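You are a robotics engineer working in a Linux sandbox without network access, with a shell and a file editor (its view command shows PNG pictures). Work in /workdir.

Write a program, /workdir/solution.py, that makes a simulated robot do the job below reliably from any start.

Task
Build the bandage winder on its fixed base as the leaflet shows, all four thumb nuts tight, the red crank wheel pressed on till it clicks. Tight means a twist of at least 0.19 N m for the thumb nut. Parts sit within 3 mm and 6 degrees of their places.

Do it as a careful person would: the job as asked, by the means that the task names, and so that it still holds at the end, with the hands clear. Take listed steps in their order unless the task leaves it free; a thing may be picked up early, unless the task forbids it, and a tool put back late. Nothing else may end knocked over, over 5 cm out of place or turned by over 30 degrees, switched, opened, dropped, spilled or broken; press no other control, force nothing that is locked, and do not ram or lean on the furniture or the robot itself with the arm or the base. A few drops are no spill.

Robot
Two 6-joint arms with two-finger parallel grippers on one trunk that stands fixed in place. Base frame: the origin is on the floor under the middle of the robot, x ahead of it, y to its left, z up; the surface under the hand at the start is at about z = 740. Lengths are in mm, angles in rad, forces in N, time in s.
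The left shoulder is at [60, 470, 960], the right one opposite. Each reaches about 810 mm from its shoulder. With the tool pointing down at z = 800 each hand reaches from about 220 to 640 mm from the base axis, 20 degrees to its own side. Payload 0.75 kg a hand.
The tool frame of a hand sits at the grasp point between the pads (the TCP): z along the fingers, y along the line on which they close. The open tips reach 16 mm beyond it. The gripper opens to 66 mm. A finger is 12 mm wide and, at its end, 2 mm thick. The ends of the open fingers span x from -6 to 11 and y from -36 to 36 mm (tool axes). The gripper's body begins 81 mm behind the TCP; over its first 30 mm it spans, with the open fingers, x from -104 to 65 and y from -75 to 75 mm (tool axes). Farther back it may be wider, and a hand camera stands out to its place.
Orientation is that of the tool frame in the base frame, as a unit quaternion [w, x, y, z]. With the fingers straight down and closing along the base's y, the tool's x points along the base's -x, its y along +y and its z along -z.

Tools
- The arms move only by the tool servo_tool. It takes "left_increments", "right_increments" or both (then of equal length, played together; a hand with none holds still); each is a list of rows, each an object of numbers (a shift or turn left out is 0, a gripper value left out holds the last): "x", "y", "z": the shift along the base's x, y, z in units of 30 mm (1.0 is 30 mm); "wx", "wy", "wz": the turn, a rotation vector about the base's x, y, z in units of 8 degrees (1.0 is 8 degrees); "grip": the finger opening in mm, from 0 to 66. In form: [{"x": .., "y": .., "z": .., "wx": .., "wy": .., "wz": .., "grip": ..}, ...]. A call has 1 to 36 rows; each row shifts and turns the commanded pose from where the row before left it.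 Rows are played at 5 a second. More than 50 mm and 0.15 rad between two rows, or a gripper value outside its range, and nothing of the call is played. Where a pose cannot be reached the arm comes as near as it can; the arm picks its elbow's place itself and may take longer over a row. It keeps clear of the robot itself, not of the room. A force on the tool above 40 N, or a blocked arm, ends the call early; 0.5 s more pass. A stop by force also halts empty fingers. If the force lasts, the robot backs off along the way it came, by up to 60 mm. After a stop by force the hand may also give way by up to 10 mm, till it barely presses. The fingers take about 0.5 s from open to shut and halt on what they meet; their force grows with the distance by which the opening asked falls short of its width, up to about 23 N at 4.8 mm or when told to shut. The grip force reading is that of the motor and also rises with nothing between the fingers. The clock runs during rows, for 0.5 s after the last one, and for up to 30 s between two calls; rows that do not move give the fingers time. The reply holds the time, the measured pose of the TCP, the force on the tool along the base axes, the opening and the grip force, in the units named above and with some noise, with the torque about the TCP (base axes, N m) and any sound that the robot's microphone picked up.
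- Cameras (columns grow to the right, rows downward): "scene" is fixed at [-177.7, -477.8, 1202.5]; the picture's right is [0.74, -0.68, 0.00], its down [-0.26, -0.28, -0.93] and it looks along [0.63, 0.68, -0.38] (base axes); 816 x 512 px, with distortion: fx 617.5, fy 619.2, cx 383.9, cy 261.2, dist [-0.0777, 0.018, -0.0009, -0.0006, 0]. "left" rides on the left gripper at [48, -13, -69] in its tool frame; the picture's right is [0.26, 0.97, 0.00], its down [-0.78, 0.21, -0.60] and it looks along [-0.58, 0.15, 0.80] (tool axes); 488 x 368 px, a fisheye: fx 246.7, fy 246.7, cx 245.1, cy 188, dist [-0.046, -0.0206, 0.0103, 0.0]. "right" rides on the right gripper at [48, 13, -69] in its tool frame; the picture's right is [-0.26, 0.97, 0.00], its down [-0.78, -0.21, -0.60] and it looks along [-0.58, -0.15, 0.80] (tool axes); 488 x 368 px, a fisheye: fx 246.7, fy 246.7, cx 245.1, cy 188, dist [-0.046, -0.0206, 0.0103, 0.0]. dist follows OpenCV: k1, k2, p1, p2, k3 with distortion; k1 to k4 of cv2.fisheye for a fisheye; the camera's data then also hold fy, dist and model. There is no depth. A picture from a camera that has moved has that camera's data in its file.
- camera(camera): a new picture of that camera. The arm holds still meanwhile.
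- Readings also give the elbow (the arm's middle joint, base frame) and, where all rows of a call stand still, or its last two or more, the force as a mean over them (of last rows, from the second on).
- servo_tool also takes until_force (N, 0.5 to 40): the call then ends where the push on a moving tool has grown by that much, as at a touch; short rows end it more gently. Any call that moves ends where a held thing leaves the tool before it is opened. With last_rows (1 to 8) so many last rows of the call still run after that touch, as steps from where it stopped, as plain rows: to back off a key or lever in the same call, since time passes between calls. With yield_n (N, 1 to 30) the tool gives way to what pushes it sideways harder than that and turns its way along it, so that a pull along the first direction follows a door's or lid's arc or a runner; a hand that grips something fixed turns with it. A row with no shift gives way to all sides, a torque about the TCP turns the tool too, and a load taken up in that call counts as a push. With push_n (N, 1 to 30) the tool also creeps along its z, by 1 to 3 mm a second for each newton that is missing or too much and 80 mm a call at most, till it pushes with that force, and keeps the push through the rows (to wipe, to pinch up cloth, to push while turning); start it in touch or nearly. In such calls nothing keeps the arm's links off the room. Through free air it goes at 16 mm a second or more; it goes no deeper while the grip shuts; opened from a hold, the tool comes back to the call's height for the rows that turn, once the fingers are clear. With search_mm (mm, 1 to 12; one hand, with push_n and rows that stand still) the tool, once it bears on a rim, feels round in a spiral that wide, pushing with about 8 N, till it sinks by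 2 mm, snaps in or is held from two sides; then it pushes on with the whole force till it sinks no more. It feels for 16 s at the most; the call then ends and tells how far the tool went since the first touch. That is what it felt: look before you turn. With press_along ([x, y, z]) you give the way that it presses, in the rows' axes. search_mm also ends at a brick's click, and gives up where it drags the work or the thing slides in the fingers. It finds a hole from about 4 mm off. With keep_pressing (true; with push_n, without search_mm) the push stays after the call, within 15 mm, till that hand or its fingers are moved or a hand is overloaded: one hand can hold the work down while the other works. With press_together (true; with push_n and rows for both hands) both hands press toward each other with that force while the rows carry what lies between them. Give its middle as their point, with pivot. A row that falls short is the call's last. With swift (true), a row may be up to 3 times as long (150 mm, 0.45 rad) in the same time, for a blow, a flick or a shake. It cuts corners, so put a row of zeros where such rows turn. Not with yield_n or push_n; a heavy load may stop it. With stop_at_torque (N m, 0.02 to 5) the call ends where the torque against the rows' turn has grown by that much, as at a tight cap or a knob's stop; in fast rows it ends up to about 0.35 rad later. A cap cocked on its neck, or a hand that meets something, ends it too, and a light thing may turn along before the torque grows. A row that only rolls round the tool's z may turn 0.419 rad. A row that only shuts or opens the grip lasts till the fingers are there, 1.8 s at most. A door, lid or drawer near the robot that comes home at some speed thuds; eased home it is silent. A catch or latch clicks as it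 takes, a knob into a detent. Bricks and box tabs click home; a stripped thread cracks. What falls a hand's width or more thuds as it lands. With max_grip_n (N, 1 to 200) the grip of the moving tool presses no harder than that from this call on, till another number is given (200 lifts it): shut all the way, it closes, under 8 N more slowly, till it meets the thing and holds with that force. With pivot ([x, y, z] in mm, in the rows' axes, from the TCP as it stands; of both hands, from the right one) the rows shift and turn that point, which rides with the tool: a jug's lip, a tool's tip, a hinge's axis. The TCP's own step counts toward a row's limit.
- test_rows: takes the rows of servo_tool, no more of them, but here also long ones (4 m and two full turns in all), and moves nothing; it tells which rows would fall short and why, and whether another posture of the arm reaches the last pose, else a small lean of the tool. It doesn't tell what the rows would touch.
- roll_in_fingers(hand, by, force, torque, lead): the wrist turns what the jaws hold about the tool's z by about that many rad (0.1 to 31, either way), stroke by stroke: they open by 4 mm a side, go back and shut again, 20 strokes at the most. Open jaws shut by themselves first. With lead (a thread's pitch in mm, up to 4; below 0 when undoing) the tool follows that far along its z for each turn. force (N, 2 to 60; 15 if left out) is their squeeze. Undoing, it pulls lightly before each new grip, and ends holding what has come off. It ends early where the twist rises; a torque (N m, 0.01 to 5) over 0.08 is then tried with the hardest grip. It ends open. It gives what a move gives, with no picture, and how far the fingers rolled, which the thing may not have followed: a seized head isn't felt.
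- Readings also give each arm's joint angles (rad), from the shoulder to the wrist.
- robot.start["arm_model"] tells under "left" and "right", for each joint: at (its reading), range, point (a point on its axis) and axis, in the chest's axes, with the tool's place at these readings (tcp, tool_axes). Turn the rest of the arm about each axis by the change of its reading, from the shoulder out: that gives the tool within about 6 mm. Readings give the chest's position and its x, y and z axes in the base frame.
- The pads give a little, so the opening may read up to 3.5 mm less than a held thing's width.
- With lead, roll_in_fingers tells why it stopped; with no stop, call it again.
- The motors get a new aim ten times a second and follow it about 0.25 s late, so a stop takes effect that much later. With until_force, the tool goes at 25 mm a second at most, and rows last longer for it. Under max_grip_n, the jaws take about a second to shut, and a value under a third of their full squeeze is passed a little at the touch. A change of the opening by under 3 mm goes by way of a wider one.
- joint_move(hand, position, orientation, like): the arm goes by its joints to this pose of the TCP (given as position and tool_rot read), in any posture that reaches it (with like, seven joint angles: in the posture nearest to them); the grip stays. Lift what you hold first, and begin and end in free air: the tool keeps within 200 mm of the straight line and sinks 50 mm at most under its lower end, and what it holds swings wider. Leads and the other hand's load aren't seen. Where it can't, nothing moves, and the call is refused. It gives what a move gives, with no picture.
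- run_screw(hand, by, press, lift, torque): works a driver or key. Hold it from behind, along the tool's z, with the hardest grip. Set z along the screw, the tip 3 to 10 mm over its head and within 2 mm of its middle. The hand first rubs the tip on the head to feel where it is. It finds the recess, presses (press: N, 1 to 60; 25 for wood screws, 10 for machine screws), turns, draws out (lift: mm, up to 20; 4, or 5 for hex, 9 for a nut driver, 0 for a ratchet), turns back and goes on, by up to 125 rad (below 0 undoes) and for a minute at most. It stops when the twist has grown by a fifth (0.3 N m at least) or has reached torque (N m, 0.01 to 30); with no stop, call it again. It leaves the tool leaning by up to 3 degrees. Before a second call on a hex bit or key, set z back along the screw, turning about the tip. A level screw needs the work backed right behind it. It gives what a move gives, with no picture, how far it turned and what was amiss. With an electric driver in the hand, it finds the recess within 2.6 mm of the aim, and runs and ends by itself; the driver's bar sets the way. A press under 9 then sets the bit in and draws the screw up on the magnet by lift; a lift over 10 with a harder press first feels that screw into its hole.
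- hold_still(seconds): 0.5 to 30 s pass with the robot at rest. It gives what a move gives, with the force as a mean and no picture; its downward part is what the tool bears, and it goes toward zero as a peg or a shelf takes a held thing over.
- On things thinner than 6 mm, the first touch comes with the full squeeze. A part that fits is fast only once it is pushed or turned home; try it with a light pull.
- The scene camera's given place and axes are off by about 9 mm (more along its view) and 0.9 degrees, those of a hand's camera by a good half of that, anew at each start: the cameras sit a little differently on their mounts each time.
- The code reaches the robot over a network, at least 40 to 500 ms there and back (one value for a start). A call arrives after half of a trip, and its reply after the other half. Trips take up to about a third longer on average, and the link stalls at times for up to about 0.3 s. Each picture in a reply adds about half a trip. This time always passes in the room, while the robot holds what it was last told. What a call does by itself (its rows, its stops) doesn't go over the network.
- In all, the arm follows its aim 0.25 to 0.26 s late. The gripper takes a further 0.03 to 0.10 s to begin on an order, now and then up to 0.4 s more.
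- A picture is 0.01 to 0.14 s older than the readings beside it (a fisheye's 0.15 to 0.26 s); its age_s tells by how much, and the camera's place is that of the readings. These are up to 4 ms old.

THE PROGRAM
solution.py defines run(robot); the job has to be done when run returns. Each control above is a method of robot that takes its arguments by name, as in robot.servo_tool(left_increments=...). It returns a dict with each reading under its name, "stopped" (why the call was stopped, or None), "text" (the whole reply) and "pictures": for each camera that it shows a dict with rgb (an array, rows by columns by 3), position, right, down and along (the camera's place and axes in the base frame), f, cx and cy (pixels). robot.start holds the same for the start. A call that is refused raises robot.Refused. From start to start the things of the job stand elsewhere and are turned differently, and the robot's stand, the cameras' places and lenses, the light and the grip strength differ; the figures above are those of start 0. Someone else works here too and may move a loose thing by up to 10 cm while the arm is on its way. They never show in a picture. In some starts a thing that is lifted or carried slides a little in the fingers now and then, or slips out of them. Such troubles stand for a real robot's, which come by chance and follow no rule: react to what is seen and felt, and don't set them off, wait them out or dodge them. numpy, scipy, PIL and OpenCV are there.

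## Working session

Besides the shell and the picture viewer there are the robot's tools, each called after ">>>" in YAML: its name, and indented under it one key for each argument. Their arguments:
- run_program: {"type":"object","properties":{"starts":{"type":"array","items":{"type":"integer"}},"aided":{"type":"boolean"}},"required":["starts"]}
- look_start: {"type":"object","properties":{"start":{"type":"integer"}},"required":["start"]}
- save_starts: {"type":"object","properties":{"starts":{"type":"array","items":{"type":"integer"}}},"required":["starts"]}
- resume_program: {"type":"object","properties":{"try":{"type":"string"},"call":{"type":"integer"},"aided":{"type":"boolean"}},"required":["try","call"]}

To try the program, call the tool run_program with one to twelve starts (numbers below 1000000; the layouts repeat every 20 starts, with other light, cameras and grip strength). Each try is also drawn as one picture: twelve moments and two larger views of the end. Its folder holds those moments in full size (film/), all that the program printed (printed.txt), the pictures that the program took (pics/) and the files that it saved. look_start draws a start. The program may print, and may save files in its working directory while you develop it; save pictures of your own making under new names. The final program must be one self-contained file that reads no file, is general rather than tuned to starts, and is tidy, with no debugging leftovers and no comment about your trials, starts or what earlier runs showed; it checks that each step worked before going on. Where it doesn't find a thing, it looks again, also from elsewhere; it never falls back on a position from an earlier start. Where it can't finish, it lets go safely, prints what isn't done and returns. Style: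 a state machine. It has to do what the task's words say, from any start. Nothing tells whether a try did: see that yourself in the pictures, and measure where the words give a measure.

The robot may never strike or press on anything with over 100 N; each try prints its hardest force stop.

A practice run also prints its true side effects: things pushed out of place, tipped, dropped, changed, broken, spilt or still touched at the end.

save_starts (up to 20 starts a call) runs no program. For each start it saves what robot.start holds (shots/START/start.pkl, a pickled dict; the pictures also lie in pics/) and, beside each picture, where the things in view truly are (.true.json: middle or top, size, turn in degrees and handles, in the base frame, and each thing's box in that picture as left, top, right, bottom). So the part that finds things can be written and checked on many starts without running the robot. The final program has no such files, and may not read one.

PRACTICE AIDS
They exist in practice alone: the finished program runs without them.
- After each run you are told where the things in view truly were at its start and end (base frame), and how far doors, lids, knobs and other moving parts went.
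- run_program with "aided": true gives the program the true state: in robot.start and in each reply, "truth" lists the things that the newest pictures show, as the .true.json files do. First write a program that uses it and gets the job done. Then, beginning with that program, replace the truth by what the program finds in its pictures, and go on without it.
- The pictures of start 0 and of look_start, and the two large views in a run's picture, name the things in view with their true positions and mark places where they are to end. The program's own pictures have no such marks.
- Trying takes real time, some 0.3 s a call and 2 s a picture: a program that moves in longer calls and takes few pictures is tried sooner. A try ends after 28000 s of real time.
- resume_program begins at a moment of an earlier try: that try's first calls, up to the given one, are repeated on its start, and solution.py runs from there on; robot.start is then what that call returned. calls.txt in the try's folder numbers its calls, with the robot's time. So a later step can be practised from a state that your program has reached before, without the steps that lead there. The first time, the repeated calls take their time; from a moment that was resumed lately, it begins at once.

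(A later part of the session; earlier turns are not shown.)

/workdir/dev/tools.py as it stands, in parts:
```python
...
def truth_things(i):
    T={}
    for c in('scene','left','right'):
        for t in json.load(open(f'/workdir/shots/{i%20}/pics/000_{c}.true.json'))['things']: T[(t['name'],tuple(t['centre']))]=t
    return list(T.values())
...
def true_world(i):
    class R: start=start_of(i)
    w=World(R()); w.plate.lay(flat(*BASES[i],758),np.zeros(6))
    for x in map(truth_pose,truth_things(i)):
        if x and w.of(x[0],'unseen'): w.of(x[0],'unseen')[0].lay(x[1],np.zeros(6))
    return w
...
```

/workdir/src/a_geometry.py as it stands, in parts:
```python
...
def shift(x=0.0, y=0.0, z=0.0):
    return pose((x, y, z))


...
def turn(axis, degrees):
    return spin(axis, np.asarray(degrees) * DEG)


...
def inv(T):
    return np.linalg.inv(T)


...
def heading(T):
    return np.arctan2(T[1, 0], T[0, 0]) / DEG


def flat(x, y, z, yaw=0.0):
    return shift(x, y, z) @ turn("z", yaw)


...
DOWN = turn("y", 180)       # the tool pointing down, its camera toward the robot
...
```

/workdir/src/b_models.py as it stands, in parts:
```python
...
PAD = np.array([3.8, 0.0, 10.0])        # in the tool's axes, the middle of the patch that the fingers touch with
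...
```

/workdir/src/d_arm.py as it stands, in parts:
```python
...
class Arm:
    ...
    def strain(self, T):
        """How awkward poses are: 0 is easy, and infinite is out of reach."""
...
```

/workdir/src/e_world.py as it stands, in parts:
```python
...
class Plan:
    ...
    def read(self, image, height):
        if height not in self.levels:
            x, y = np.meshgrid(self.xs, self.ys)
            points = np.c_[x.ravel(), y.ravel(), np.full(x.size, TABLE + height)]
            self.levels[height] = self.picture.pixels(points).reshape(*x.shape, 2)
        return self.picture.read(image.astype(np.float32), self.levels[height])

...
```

```bash
cd /workdir && cat dev/harness.py dev/base.py dev/x5.py dev/tools.py dev/mk.sh tmp/v.py; cat tmp/u5.py tmp/w2.py
```

```text
# ======================= development harness =======================
import gzip as _gz, pickle as _pk, io as _io, time as _time, os as _os, traceback as _tb
np.set_printoptions(precision=2, suppress=True, linewidth=200)
_notes = open('notes.txt', 'w') if globals().get('_LIVE', True) else None
class Logged:
    count = 0
    def __init__(s, robot):
        s.r = robot; s.start = robot.start; s.Refused = robot.Refused; s.f = open('log.pkl', 'wb'); _pk.dump(('start', {'base': Logged.count}, robot.start), s.f)
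    def __getattr__(s, name):
        def call(**k):
            o = getattr(s.r, name)(**k); Logged.count += 1; _pk.dump((name, k, o), s.f); s.f.flush(); return o
        return call
def note(*a):
    t = ' '.join(str(round(float(x), 2)) if isinstance(x, (float, np.floating)) else str(x) for x in a)
    if _notes: _notes.write(f'[{Logged.count}] {t}\n'); _notes.flush()
    elif globals().get('VERBOSE'): print(t)
def _models(): return {**{('M', k): v for k, v in MODELS.items()}, **{('F', k): v for k, v in FINGERS.items()}, **{('G', k): v for k, v in GRIPPER.items()}}
def dump_state(obj, fn):
    ids = {id(v): k for k, v in _models().items()}
    class P(_pk.Pickler):
        def persistent_id(s, o):
            if isinstance(o, Logged): return ('robot', 0)
            if isinstance(o, Model): return ids.get(id(o))
            if isinstance(o, type) and globals().get(o.__name__) is o and o.__module__ == Arm.__module__: return ('class', o.__name__)
        def reducer_override(s, o):
            if isinstance(o, dict) or isinstance(o, type) or type(o).__module__ != Arm.__module__ or not hasattr(o, '__dict__') or callable(o): return NotImplemented
            d = dict(o.__dict__)
            if 'reply' in d: d['reply'] = {k: v for k, v in d['reply'].items() if k != 'pictures'}
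            return (object.__new__, (type(o),), d)
    with _gz.open(fn, 'wb', 1) as f: P(f).dump(obj)
def load_state(fn, robot=None):
    class U(_pk.Unpickler):
        def persistent_load(s, k): return robot if k[0] == 'robot' else globals()[k[1]] if k[0] == 'class' else _models()[k]
    return U(_gz.open(fn, 'rb') if open(fn,'rb').read(2)==b'\x1f\x8b' else open(fn,'rb')).load()
if _notes:
    _os.makedirs('pre', exist_ok=True); _look = World.look
    def _spy(self, arm, *a, **k):
        dump_state(self, f'pre/{Logged.count + 1:04d}.pkl'); return _look(self, arm, *a, **k)
    World.look = _spy
def drive(job,state,until):
    while state not in until:
        note('STATE',state,job.step.name if job.todo else '', round(job.arm.reply['time']) if job.arm else 0,round(_time.process_time()))
        job.next=state; dump_state(job,f'state_{Logged.count:04d}_{state}.pkl')
        try: state=getattr(job,state)()
        except Trouble as e:
            note('TROUBLE',e); job.failures+=1; state='choose'
            if job.failures>2 or job.arm.load: return None
    return state
def resume(robot,fn):
    import glob
    fn=glob.glob('/workdir/runs/'+fn)[0]; Logged.count=int(fn.split('state_')[1][:4]); r=Logged(robot); job=load_state(fn,r); return r,job
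def g6(a,b): return gap(a,b)/sigmas(1,1)
def run(robot):
    r,job=resume(robot,'008_start12/state_0060_low.pkl')
    arm,part,pl=job.arm,job.part,job.planner
    seat=lambda h: job.seat@shift(z=h)
    H=lambda T: T@inv(part.local)
    D=pl.handling.depth
    rng=np.random.default_rng(1)
    def ends():
        p=apply(inv(seat(D))@part.T,[(-70,0,0),(70,0,0)]); p[:,0]-=(-70,70); return p.ravel()
    def rep(t): note(t,ends(),arm.force)
    def rub(c,depth,R,yaw,pivot=0):
        k=np.arange(1,33); env=np.minimum(k/26,(33-k)/5); 
        Ts=[H(c@shift(z=-depth)@shift(x=pivot)@flat(R*e*np.cos(i*2*np.pi/8),R*e*np.sin(i*2*np.pi/8),0,yaw*e*np.sin(i*2*np.pi/5))@shift(x=-pivot)) for i,e in zip(k,env)]
        q=arm.joints(np.array(Ts)); lag=np.array([0,1,0,0,0,0])*arm.BAND
        arm.send(list(q+lag)+[q[-1]+lag]*2)
    for t in range(8):
        arm.follow(arm.line(shift(z=14-ends()[[2,5]].min())@arm.T,6))
        job.world.look(arm,False)
        O=flat(*rng.normal(0,1,2),0,rng.normal(0,.4)); note('TRIAL',t,O[:2,3],heading(O))
        arm.settle(H(seat(D+7)@O)); rep('  hover')
        arm.follow(arm.line(H(seat(D-4)@O),3)); rep('  down')
        for i in range(3):
            rub(seat(D)@O,6,4+i,2); job.world.look(arm,False); rep('  rub')
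            if ends()[[2,5]].max()<-2: break
import glob,json,pickle,sys,os,time
for f in sorted(glob.glob('/workdir/src/*.py')): exec(compile(open(f).read(),f,'exec'))
_LIVE=False; exec(compile(open("/workdir/dev/harness.py").read(),"harness","exec"))
np.set_printoptions(precision=2,suppress=True,linewidth=170)
def runlog(run):
    f=open(glob.glob(f'/workdir/runs/{run}/log.pkl')[0],'rb'); out=[]
    while True:
        try: out.append(pickle.load(f))
        except Exception: break
    return out
def show(p,outlines=(),sc=2,crop=None,pts=(),gamma=.7):
    im=(np.clip(p.rgb/1.7,0,1)**gamma*255).astype(np.uint8)[:,:,::-1]
    x0,y0,x1,y1=crop or (0,0,im.shape[1],im.shape[0])
    im=cv2.warpAffine(np.ascontiguousarray(im),np.array([[sc,0,-x0*sc],[0,sc,-y0*sc]],float),(int((x1-x0)*sc),int((y1-y0)*sc)),flags=cv2.INTER_CUBIC)
    for o in outlines:
        px=p.project(apply(inv(p.T)@o.body.T,o.points)); m=o.misses()
        for q,w,e in zip(px,o.weight,m):
            c=(0,255,0) if w>.3 and abs(e)<1.2 else (0,0,255) if w>.3 else (255,0,255)
            cv2.circle(im,tuple(int(v) for v in np.rint((q-(x0,y0))*sc*16)),12,c,-1,cv2.LINE_AA,4)
    for q in pts: cv2.drawMarker(im,tuple(int(v) for v in np.rint((np.array(q)-(x0,y0))*sc)),(0,255,255),cv2.MARKER_CROSS,8)
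    return im
def sheet(ims,cols,fn='/workdir/tmp/a.png',labels=None):
    h=max(i.shape[0] for i in ims); w=max(i.shape[1] for i in ims)
    ims=[cv2.copyMakeBorder(i,0,h-i.shape[0],0,w-i.shape[1],0) for i in ims]
    for k,i in enumerate(ims): cv2.putText(i,str(labels[k] if labels else k),(3,16),0,0.5,(0,255,255),1)
    while len(ims)%cols: ims.append(np.zeros_like(ims[0]))
    cv2.imwrite(fn,np.vstack([np.hstack(ims[j:j+cols]) for j in range(0,len(ims),cols)]))
KIND={'winder cheek':'cheek','brass bearing':'bearing','clamp bar':'bar','guide roller':'roller','winder spindle':'spindle','thumb nut':'nut','crank wheel':'wheel','notched rest':'rack'}
def truth_things(i):
    T={}
    for c in('scene','left','right'):
        for t in json.load(open(f'/workdir/shots/{i%20}/pics/000_{c}.true.json'))['things']: T[(t['name'],tuple(t['centre']))]=t
    return list(T.values())
def truth_pose(t):
    k=KIND.get(t['name'])
    if not k: return None
    x,y,z=t['centre']
    return k,(flat(x,y,z,t['yaw'])@shift(y=10*(k=='spindle')) if k in('roller','spindle') else flat(x,y,z-t['size'][2]/2,t['yaw']+(0 if k=='wheel' else 90)))
BASES={i:(490,120) for i in range(20)}; BASES.update({0:(440,170),3:(440,70),4:(490,70),10:(440,70),16:(440,70),18:(440,70),19:(440,70)})
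def start_of(i): return pickle.load(open(f'/workdir/shots/{i}/start.pkl','rb'))
def gd(A,B): g=gap(A,B); g[3:]/=DEG; return g
BASES.update({8:(540,70),9:(490,70)})
def seats():
    P=np.eye(4); out=[]
    out+=[('cheek',shift(y=s*70)) for s in (1,-1)]
    out+=[('roller',shift(x,0,f+3.85)) for x,f in ROLLER_SLOTS]
    out+=[('bearing',shift(NOTCH_X,s*70,NOTCH_FLOOR)) for s in (1,-1)]
    out+=[('spindle',shift(NOTCH_X,0,SPINDLE_HEIGHT))]
    out+=[('bar',shift(0,s*70,56)) for s in (1,-1)]
    out+=[('nut',shift(a*70,b*70,68)) for a in (1,-1) for b in (1,-1)]
    out+=[('wheel',shift(NOTCH_X,SPINDLE_STOP,SPINDLE_HEIGHT)@turn('x',90))]
    return out
def true_world(i):
    class R: start=start_of(i)
    w=World(R()); w.plate.lay(flat(*BASES[i],758),np.zeros(6))
    for x in map(truth_pose,truth_things(i)):
        if x and w.of(x[0],'unseen'): w.of(x[0],'unseen')[0].lay(x[1],np.zeros(6))
    return w
class Feed:
    def camera(s,camera): return s.now
def relook(run,n,search=False,log=None):
    """world after redoing the look of call n"""
    log=log or runlog(run); r=Feed(); base=log[0][1].get('base',0); name,k,r.now=log[n-base]; assert name=='camera',name
    fn=f'/workdir/runs/{run}/pre/{n:04d}.pkl'
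    if os.path.exists(fn): w=load_state(fn,r)
    else:
        c=[f for f in sorted(glob.glob(f'/workdir/runs/{run}/state_*')) if int(f.split('state_')[1][:4])<n][-1]; w=load_state(c,r).world
        for a in w.arms: a.read(log[n-1][2] if log[n-1][0]!='camera' else log[n-2][2])
    a=w.left if k['camera']=='left' else w.right
    return w,a,w.look(a,search)
def overlay(w,a,p,**k): return show(p,[Outline(p,b,w.hiding(a)).search(2) for b in w.known()],**k)
def track_commands(run,side):
    """yields call number, dead-reckoned joint commands of all rows (less sag), measured q"""
    log=runlog(run); st=log[0][2]; ch=Chain(st,side)
    def rd(o):
        w,x,y,z=o[side+'_tool_rot']; return inv(ch.shoulder)@pose(o[side+'_position'],Rotation.from_quat([x,y,z,w]).as_matrix())
    q=ch.inverse(rd(st)); C=ch.forward(q+Arm.SAG*ch.weight(q))
    for n,(name,k,o) in enumerate(log):
        if name=='servo_tool' and side+'_increments' in k:
            Cs=[]
            for r in k[side+'_increments']:
                C=moved(C,np.array([r.get(a,0) for a in ('x','y','z','wx','wy','wz')])*sigmas(30,8)); Cs.append(C)
            c=ch.inverse(np.array(Cs)); yield n,c-Arm.SAG*ch.weight(c),ch.inverse(rd(o)),o
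            if o['stopped']: C=rd(o)
BASES[12]=(540,70)
#!/bin/bash
cd /workdir && cat src/*.py dev/harness.py dev/base.py "$@" > solution.py && python -m py_compile solution.py
exec(open('/workdir/dev/tools.py').read())
VERBOSE=True; ims=[]; lab=[]; sc=2; search=False
for arg in sys.argv[1:]:
    if arg.startswith('sc='): sc=float(arg[3:]); continue
    if arg=='search': search=True; continue
    run,ns=arg.split(':'); run=run.replace('_','_start'); log=runlog(run)
    for n in map(int,ns.split(',')):
        w,a,f=relook(run,n,search,log); ims.append(overlay(w,a,f.picture,sc=sc,crop=(0,0,488,368))); lab.append(f'{run}:{n}')
        print(run,n,{b.kind:round(f.share(b),2) for b in f.outlines})
sheet(ims,min(len(ims),2 if sc>1.2 else 4),labels=lab)
exec(open('/workdir/dev/tools.py').read())
def replay(run,verbose=False,last=20):
    log=runlog(run); i=int(run.split('start')[1])%20
    r=Feed(); r.start=log[0][2]; w=World(r); ims=[]; t0=time.time(); hist=[]
    for n,k,o in log[1:last+1]:
        if n=='servo_tool':
            for a in w.arms: a.read(o)
        else:
            r.now=o; a=w.left if k['camera']=='left' else w.right
            if verbose: print('--- view',len(hist))
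            f=w.look(a); p=f.picture
            hist.append(f"{len(w.known())}/{f.share(w.plate):.2f}")
            if verbose: ims.append(overlay(w,a,p,sc=1.1,crop=(0,0,488,290)))
    tr=[x for x in map(truth_pose,truth_things(i)) if x]+[('plate',flat(*BASES[i],758))]
    G=flat(*BASES[i],758)@inv(w.plate.T); out=[]
    for p in w.parts:
        if p.state=='unseen': out.append('NO '+p.kind); continue
        c=[gd(T,G@p.T) for k,T in tr if k==p.kind]
        if not c: continue
        g=min(c,key=lambda g:norm(g[:3])); g[5]=0 if p.kind in('nut','wheel') else wrap(g[5],180) if p.kind in('bar','roller','bearing','rack') else g[5]
        if norm(g[:2])>2.5 or abs(g[5])>2: out.append(f'{p.kind}{g[[0,1,5]].round(1)}')
    print(run,round(time.time()-t0),'s',' '.join(hist),w.plate.T[:2,3].round(),out)
    if verbose: sheet(ims,3)
    return w
if __name__=='__main__':
    if sys.argv[1]=='v': VERBOSE=True; replay(sys.argv[2].replace('_','_start'),verbose=True)
    else:
        for a in sys.argv[1:]: replay(a.replace('_','_start'),last=20 if a[:3]!='007' else 22)
exec(open('/workdir/dev/tools.py').read())
def tl(T): return int(round(np.arccos(-T[2,2])/DEG))*(1 if T[2,0]<=1e-3 else -1)
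for i in map(int,sys.argv[1:]):
    w=true_world(i); out=[]; t0=time.time()
    for kind,S in seats():
        seat=w.plate.T@S
        if not w.of(kind,'loose'): out.append('no '+kind); continue
        txt=''
        for k in range(3):
            rs=[(pl.route(),pl) for pl in [Planner(w,p,seat) for p in w.of(kind,'loose')]]
            (c,arm,T,g,direct),pl=min(rs,key=lambda r:r[0][0])
            txt+=f'{arm.side[0]}{tl(T)}:{c:.1f}'
            if direct or not np.isfinite(c): break
            c2,P=pl.stopover(arm,g); txt+=f'>({c2:.1f})>'
            if P is None: break
            pl.part.lay(P,np.zeros(6))
        pl.part.lay(seat,np.zeros(6)); pl.part.state='mounted'; out.append(kind[:2]+' '+txt)
    print(i,round(time.time()-t0),' | '.join(out))
```

View /workdir/start0/pics/000_scene.png

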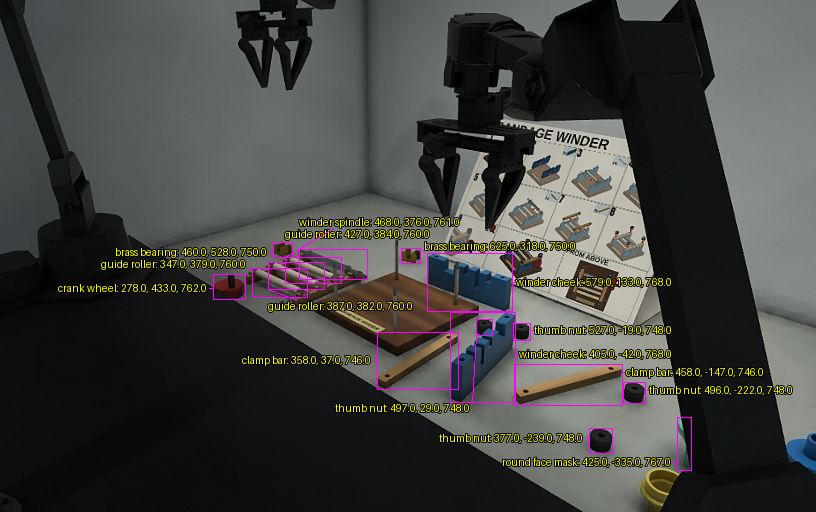

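```bash
cd /workdir && ls runs tmp shots | head -120; cat runs/008_start12/notes.txt | tail -30; cat runs/011*/notes.txt | head -40
```

```text
runs:
002_start1
003_start1
004_start0
005_start17
005_start7
006_start17
006_start7
007_start0
007_start1
007_start2
007_start3
007_start4
007_start5
007_start6
007_start7
007_start8
007_start9
008_start10
008_start11
008_start12
008_start13
009_start12
010_start12
011_start12

shots:
0
1
10
11
12
13
14
15
16
17
18
19
2
3
4
5
6
7
8
9

tmp:
a.png
b.png
c1.py
c2.py
c3.py
c4.py
c5.py
fit004.pkl
kin006.pkl
lay.py
m_left_0.png
m_left_12.png
m_right_0.png
m_right_12.png
m_scene_0.png
m_scene_12.png
m_scene_18.png
m_scene_6.png
mont.py
o1.txt
o2.txt
poses004.pkl
s1.pkl
s2.pkl
t1.py
t2.py
t3.py
t4.py
t5.py
t6.py
t7.py
t8.py
t9.py
u1.py
u2.py
u3.py
u4.py
u5.pkl
u5.py
u6.py
u7.py
u8.py
u9.py
v.py
v1.py
v2.py
w1.py
w2.py
w3.py
w4.py
w5.py
w6.py
[29] width 15.5 33.3
[30] STATE stop_over left cheek 37 25
[30] stopover 0.77 [320.  50. 740.] 120.0
[33] load 1 0.49 [-0.51  0.32 -0.52 -0.48 -0.02 -0.12]
[33] load 4 0.5 [-0.3   0.35 -0.62 -0.5   0.16 -0.11]
[36] down [-0.32 -0.77  1.09 -0.25  0.33 -0.15]
[39] STATE choose left cheek 37 27
[39] route left cheek 0.61 left True [327.48  36.55 794.  ] [ 0. -0. -1.]
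[40] STATE pick left cheek 37 27
[42] identify cheek [0.34, 0.6] [320.  51.] 0.85 0.84
[42] identify wheel [0.54, 0.46] [377. 194.] 0.61 0.78
[42] seen loose [ 0.67  0.52  0.    0.    0.   -0.9 ]
[44] near 0.68 [-0.07  0.36  1.04  0.12  0.1   0.03]
[47] at [-0.51  4.68 -2.8   0.48  0.17 -0.12]
[48] width 15.1 32.8
[51] load 1 0.56 [-2.5   0.65 -0.18 -0.46 -0.72  0.48]
[51] aim 0.58 0.75 [-0.69 -9.23 -7.38  1.79  1.58  0.3 ] [ 0.91 11.38  9.86]
[52] settled [ 0.08  1.68 -2.42  0.36 -0.11 -0.16]
[53] load 1 0.59 [-0.01  0.06  0.02 -0.06 -0.02 -0.05]
[53] aim 0.59 0.77 [ 0.43  1.4  -1.9   0.47  0.06 -0.25] [0.53 1.76 2.04]
[54] settled [-0.12  0.31 -0.87 -0.09 -0.05  0.23]
[55] load 1 0.59 [ 0.01 -0.01 -0.02  0.   -0.   -0.03]
[55] aim 0.59 0.62 [ 0.25  0.19 -0.76 -0.08 -0.05  0.2 ] [0.28 0.56 0.84]
[56] settled [ 1.85 -1.82  2.7  -0.21 -0.4  -0.31]
[57] load 1 0.58 [-0.73 -0.23  0.25  0.23 -0.9  -0.16]
[57] aim 0.58 0.77 [ 2.83 -2.21  3.19 -0.48 -1.29 -0.48] [2.93 2.92 5.13]
[58] settled [-1.25  1.88  5.17 -0.15  0.1   0.44]
[59] lowered [-0.44  0.23 -5.22  0.42  0.22 -0.05] [12.3 -9.7 -0.5]
[60] load 1 0.6 [ 0.05 -0.03 -0.07  0.06  0.02  0.01]
[60] lowered [-0.41  0.22 -5.33  0.31  0.29  0.01] [12.3 -9.7 -0.5]
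[62] load [0.4  0.37 0.43 0.3  0.39 0.31 0.3  0.3 ] [ 1.24 -0.07 -0.78 -0.04  0.06 -0.12]
[62] TRIAL 0 [0.35 0.82] 0.13
[63]   hover [ 0.04  1.1  10.95  0.04  1.74 10.71] [-3.4  3.  -1.5]
[64]   down [ 1.12 -0.08 -0.4   1.12  0.45  0.21] [ 3.  -1.3  2.5]
[66] load [0.3  0.22 0.47 0.25 0.45 0.25 0.41 0.29] [ 0.08  0.22  0.41 -0.23 -0.21  0.19]
[66]   rub [ 1.06  0.63 -8.28  1.06 -0.33 -7.79] [-0.2  0.   1.3]
[68] load [0.41 0.28 0.45 0.22 0.35 0.37 0.32 0.39] [ 0.57  0.06  0.   -0.1   0.66 -0.15]
[68] TRIAL 1 [-1.3   0.91] 0.18
[69]   hover [-1.82  0.2  10.46 -1.82  0.46 10.18] [-7.4  5.7 -3.6]
[70]   down [ 1.26  0.38 -0.76  1.25  1.44  0.37] [ 3.  -3.6  3.9]
[72] load [0.57 0.62 0.57 0.34 0.34 0.32 0.2  0.65] [ 2.75  0.14 -1.   -0.17  3.08  0.  ]
[72]   rub [  1.28  -0.6  -10.68   1.1   -0.44  -3.53] [-0.8  0.2  1.4]
[74] load [0.52 0.41 0.54 0.56 0.57 0.25 0.36 0.5 ] [-0.16  0.13  0.28 -0.09 -0.26  0.07]
[74] TRIAL 2 [-0.54  0.58] 0.15
[75]   hover [-1.18  0.26 10.21 -1.18 -0.02 10.31] [-4.5  3.5 -2.7]
[76]   down [ 0.99 -0.79 -0.76  0.99  0.   -0.13] [ 3.3 -3.   4.6]
[78] load [0.61 0.53 0.59 0.32 0.38 0.49 0.27 0.58] [ 2.46 -0.16 -1.    0.05  2.53 -0.22]
[78]   rub [  1.69  -1.08 -10.9    1.52  -0.43  -4.01] [ 4.9 -3.5  3.9]
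[80] load [0.49 0.37 0.54 0.26 0.54 0.41 0.2  0.48] [-0.06 -0.04  0.15  0.09 -0.33  0.03]
[80] TRIAL 3 [0.29 0.03] 0.22
[81]   hover [-1.18 -1.06  2.36 -1.18 -1.08  1.71] [ 11.8 -10.6   1.5]
[82]   down [-0.32 -1.61  1.46 -0.32 -1.37  1.9 ] [ 13.2 -11.4   2.6]
[84] load [0.45 0.29 0.39 0.4  0.36 0.37 0.24 0.32] [ 3.85  0.48 -1.71 -0.59  4.57  0.21]
[84]   rub [  2.74  -0.23 -23.64   2.41  -0.76 -14.05] [ 5.6 -5.  -3. ]
[86] load [0.21 0.31 0.24 0.3  0.22 0.35 0.14 0.33] [ 5.58  0.1   4.71 -0.39  4.02 -0.38]
[86] TRIAL 4 [-0.74 -0.16] -0.19
[87]   hover [-7.53 20.03 -8.91 -7.78 27.91 -6.31] [-9.7  7.3 -8.5]
[88]   down [-5.55 17.21 -9.59 -5.65 21.69 -6.44] [16.7 -3.7  4.6]
[90] load [ 0.01 -0.    0.02 -0.02 -0.01 -0.04 -0.04  0.05] [-13.09  -0.08   7.83  -0.01  -5.81  -0.04]
[90]   rub [-5.74 17.78 -9.69 -5.8  20.69 -6.79] [3.1 8.5 0.2]
[92] load [0.05 0.04 0.03 0.04 0.01 0.   0.   0.02] [ 0.26  0.05 -0.08 -0.02 -0.17 -0.01]
[92] TRIAL 5 [0.6  0.04] -0.12
[93]   hover [-26.94  14.03   5.61 -27.09   8.15   2.87] [-8.4  5.4 -1.2]
[94]   down [-17.1   15.49 -14.52 -17.12  14.64 -16.38] [-12.3   8.3  -0.6]
[96] load [0.14 0.13 0.13 0.07 0.11 0.02 0.04 0.09] [-1.27 -0.24 -0.45 -0.12  0.3  -0.4 ]
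[96]   rub [-18.08  11.8  -20.3  -18.08  12.67 -21.37] [ 0.2 -0.6 -0.7]
[98] load [ 0.02 -0.01  0.05  0.01  0.01 -0.04 -0.02  0.06] [-10.9   -0.19   8.65  -0.01  -8.2   -0.26]
[98] TRIAL 6 [-0.78 -0.26] 0.0
[99]   hover [-19.21  12.06   0.3  -19.22  12.35   0.93] [10.7 -7.9  0.6]
[100]   down [-15.49  10.33  -5.63 -15.51  11.17  -3.89] [-12.6   8.   -1. ]
```

```bash
cd /workdir && cat > tmp/q1.py <<'EOF'
exec(open('/workdir/dev/tools.py').read())
w=true_world(0); c=w.left.chain; print(c.upper,c.fore,c.hand,c.limits)
for i in range(20):
    tr=[x for x in map(truth_pose,truth_things(i)) if x]
    rk=[T for k,T in tr if k=='rack']
    if rk: print(i,rk[0][:2,3].round(),round(heading(rk[0])),[(k[0],)+tuple((inv(rk[0])@T)[:2,3].round().astype(int).tolist()) for k,T in tr if k in('roller','spindle')])
# stroke ranges
w=true_world(0)
for px,py in ((440,170),(490,120),(440,70),(490,70),(540,70)):
  for sx,sy in ((70,-70),(70,70),(-70,-70),(-70,70)):
    seat=flat(px+sx,py+sy,758+68); out=[]
    for arm in w.arms:
        r=[]
        for tilt in (0,10,20,27,34,41,48,-20,-34):
            g=flat(0,0,11)@turn('y',-tilt)@DOWN@shift(*-PAD)
            s=arm.strain(seat@turn('z',np.arange(0,360,5))@g)
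            r.append(int((s<1.5).sum()*5))
        out.append(r)
    print((px+sx,py+sy),out)
EOF
OMP_NUM_THREADS=1 python tmp/q1.py
```

```text
305.90212487003095 299.90545176771957 199.70483218990972 [[-3.05  3.05]
 [-1.82  1.22]
 [ 0.03  3.11]
 [-3.05  3.05]
 [-1.83  2.2 ]
 [-3.05  3.05]]
2 [547. 343.] 4 [('r', -61, 0), ('r', -21, 0), ('r', 19, 1), ('s', 60, 1)]
3 [460. 315.] 0 [('r', -61, 0), ('r', -21, 0), ('r', 19, 0), ('s', 59, 0)]
6 [548. 405.] 17 [('r', -61, 0), ('r', -21, 0), ('r', 19, 0), ('s', 60, 0)]
8 [500. 342.] -8 [('r', -61, 0), ('r', -20, 0), ('r', 19, 0), ('s', 59, 0)]
9 [381. 317.] 7 [('r', -61, -1), ('r', -20, -1), ('r', 19, 0), ('s', 59, 0)]
10 [523. 334.] 2 [('r', -61, 0), ('r', -21, 0), ('r', 19, -1), ('s', 59, -1)]
11 [524. 343.] 20 [('r', -61, 0), ('r', -20, 0), ('r', 19, 0), ('s', 59, 0)]
12 [529. 291.] -1 [('r', -60, 0), ('r', -20, 0), ('r', 20, 0), ('s', 60, 0)]
14 [483. 396.] 6 [('r', -60, 0), ('r', -20, 0), ('r', 19, 0), ('s', 59, 0)]
15 [485. 361.] -13 [('r', -60, -1), ('r', -20, -1), ('r', 19, 0), ('s', 60, 0)]
16 [475. 344.] 13 [('r', -61, 0), ('r', -21, 0), ('r', 19, 0), ('s', 59, -1)]
17 [463. 351.] 5 [('r', -61, -1), ('r', -21, 0), ('r', 19, -1), ('s', 59, 0)]
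18 [506. 281.] 14 [('r', -61, 1), ('r', -21, 0), ('r', 20, 0), ('s', 59, 0)]
19 [457. 277.] 2 [('r', -61, 0), ('r', -21, 0), ('r', 19, 0), ('s', 59, 0)]
(510, 100) [[100, 175, 175, 170, 170, 150, 140, 160, 160], [0, 0, 0, 0, 0, 0, 35, 0, 0]]
(510, 240) [[340, 340, 335, 290, 250, 210, 180, 350, 230], [0, 0, 0, 0, 0, 0, 0, 0, 0]]
(370, 100) [[335, 335, 335, 335, 270, 230, 190, 345, 260], [0, 0, 20, 80, 100, 110, 95, 35, 95]]
(370, 240) [[340, 335, 330, 330, 295, 285, 265, 350, 325], [0, 0, 0, 0, 0, 0, 0, 0, 0]]
(560, 50) [[0, 0, 0, 75, 95, 105, 100, 10, 85], [0, 0, 0, 0, 0, 0, 45, 0, 0]]
(560, 190) [[340, 205, 185, 185, 180, 155, 145, 170, 170], [0, 0, 0, 0, 0, 0, 0, 0, 0]]
(420, 50) [[335, 295, 225, 205, 200, 170, 160, 200, 190], [0, 0, 80, 105, 115, 125, 100, 80, 115]]
(420, 190) [[340, 335, 330, 330, 300, 280, 220, 350, 330], [0, 0, 0, 0, 0, 0, 0, 0, 0]]
(510, 0) [[0, 0, 0, 80, 100, 110, 95, 25, 95], [0, 0, 0, 80, 100, 110, 95, 25, 95]]
(510, 140) [[340, 270, 215, 200, 195, 165, 155, 195, 180], [0, 0, 0, 0, 0, 0, 0, 0, 0]]
(370, 0) [[340, 245, 205, 195, 190, 160, 150, 185, 180], [340, 245, 205, 195, 190, 160, 150, 185, 180]]
(370, 140) [[340, 335, 330, 330, 300, 290, 225, 350, 330], [0, 0, 0, 0, 50, 75, 90, 0, 50]]
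(560, 0) [[0, 0, 0, 0, 45, 70, 85, 0, 50], [0, 0, 0, 0, 45, 70, 85, 0, 50]]
(560, 140) [[0, 110, 145, 150, 150, 145, 120, 130, 140], [0, 0, 0, 0, 0, 0, 0, 0, 0]]
(420, 0) [[0, 140, 160, 160, 160, 150, 130, 145, 150], [0, 140, 160, 160, 160, 150, 130, 145, 150]]
(420, 140) [[340, 340, 330, 330, 260, 230, 190, 350, 260], [0, 0, 0, 0, 0, 40, 65, 0, 0]]
(610, 0) [[0, 0, 0, 0, 0, 0, 45, 0, 0], [0, 0, 0, 0, 0, 0, 45, 0, 0]]
(610, 140) [[0, 0, 55, 95, 110, 115, 95, 55, 105], [0, 0, 0, 0, 0, 0, 0, 0, 0]]
(470, 0) [[0, 0, 100, 120, 130, 135, 110, 90, 120], [0, 0, 100, 120, 130, 135, 110, 90, 120]]
(470, 140) [[340, 335, 285, 250, 230, 185, 170, 255, 215], [0, 0, 0, 0, 0, 0, 0, 0, 0]]
```

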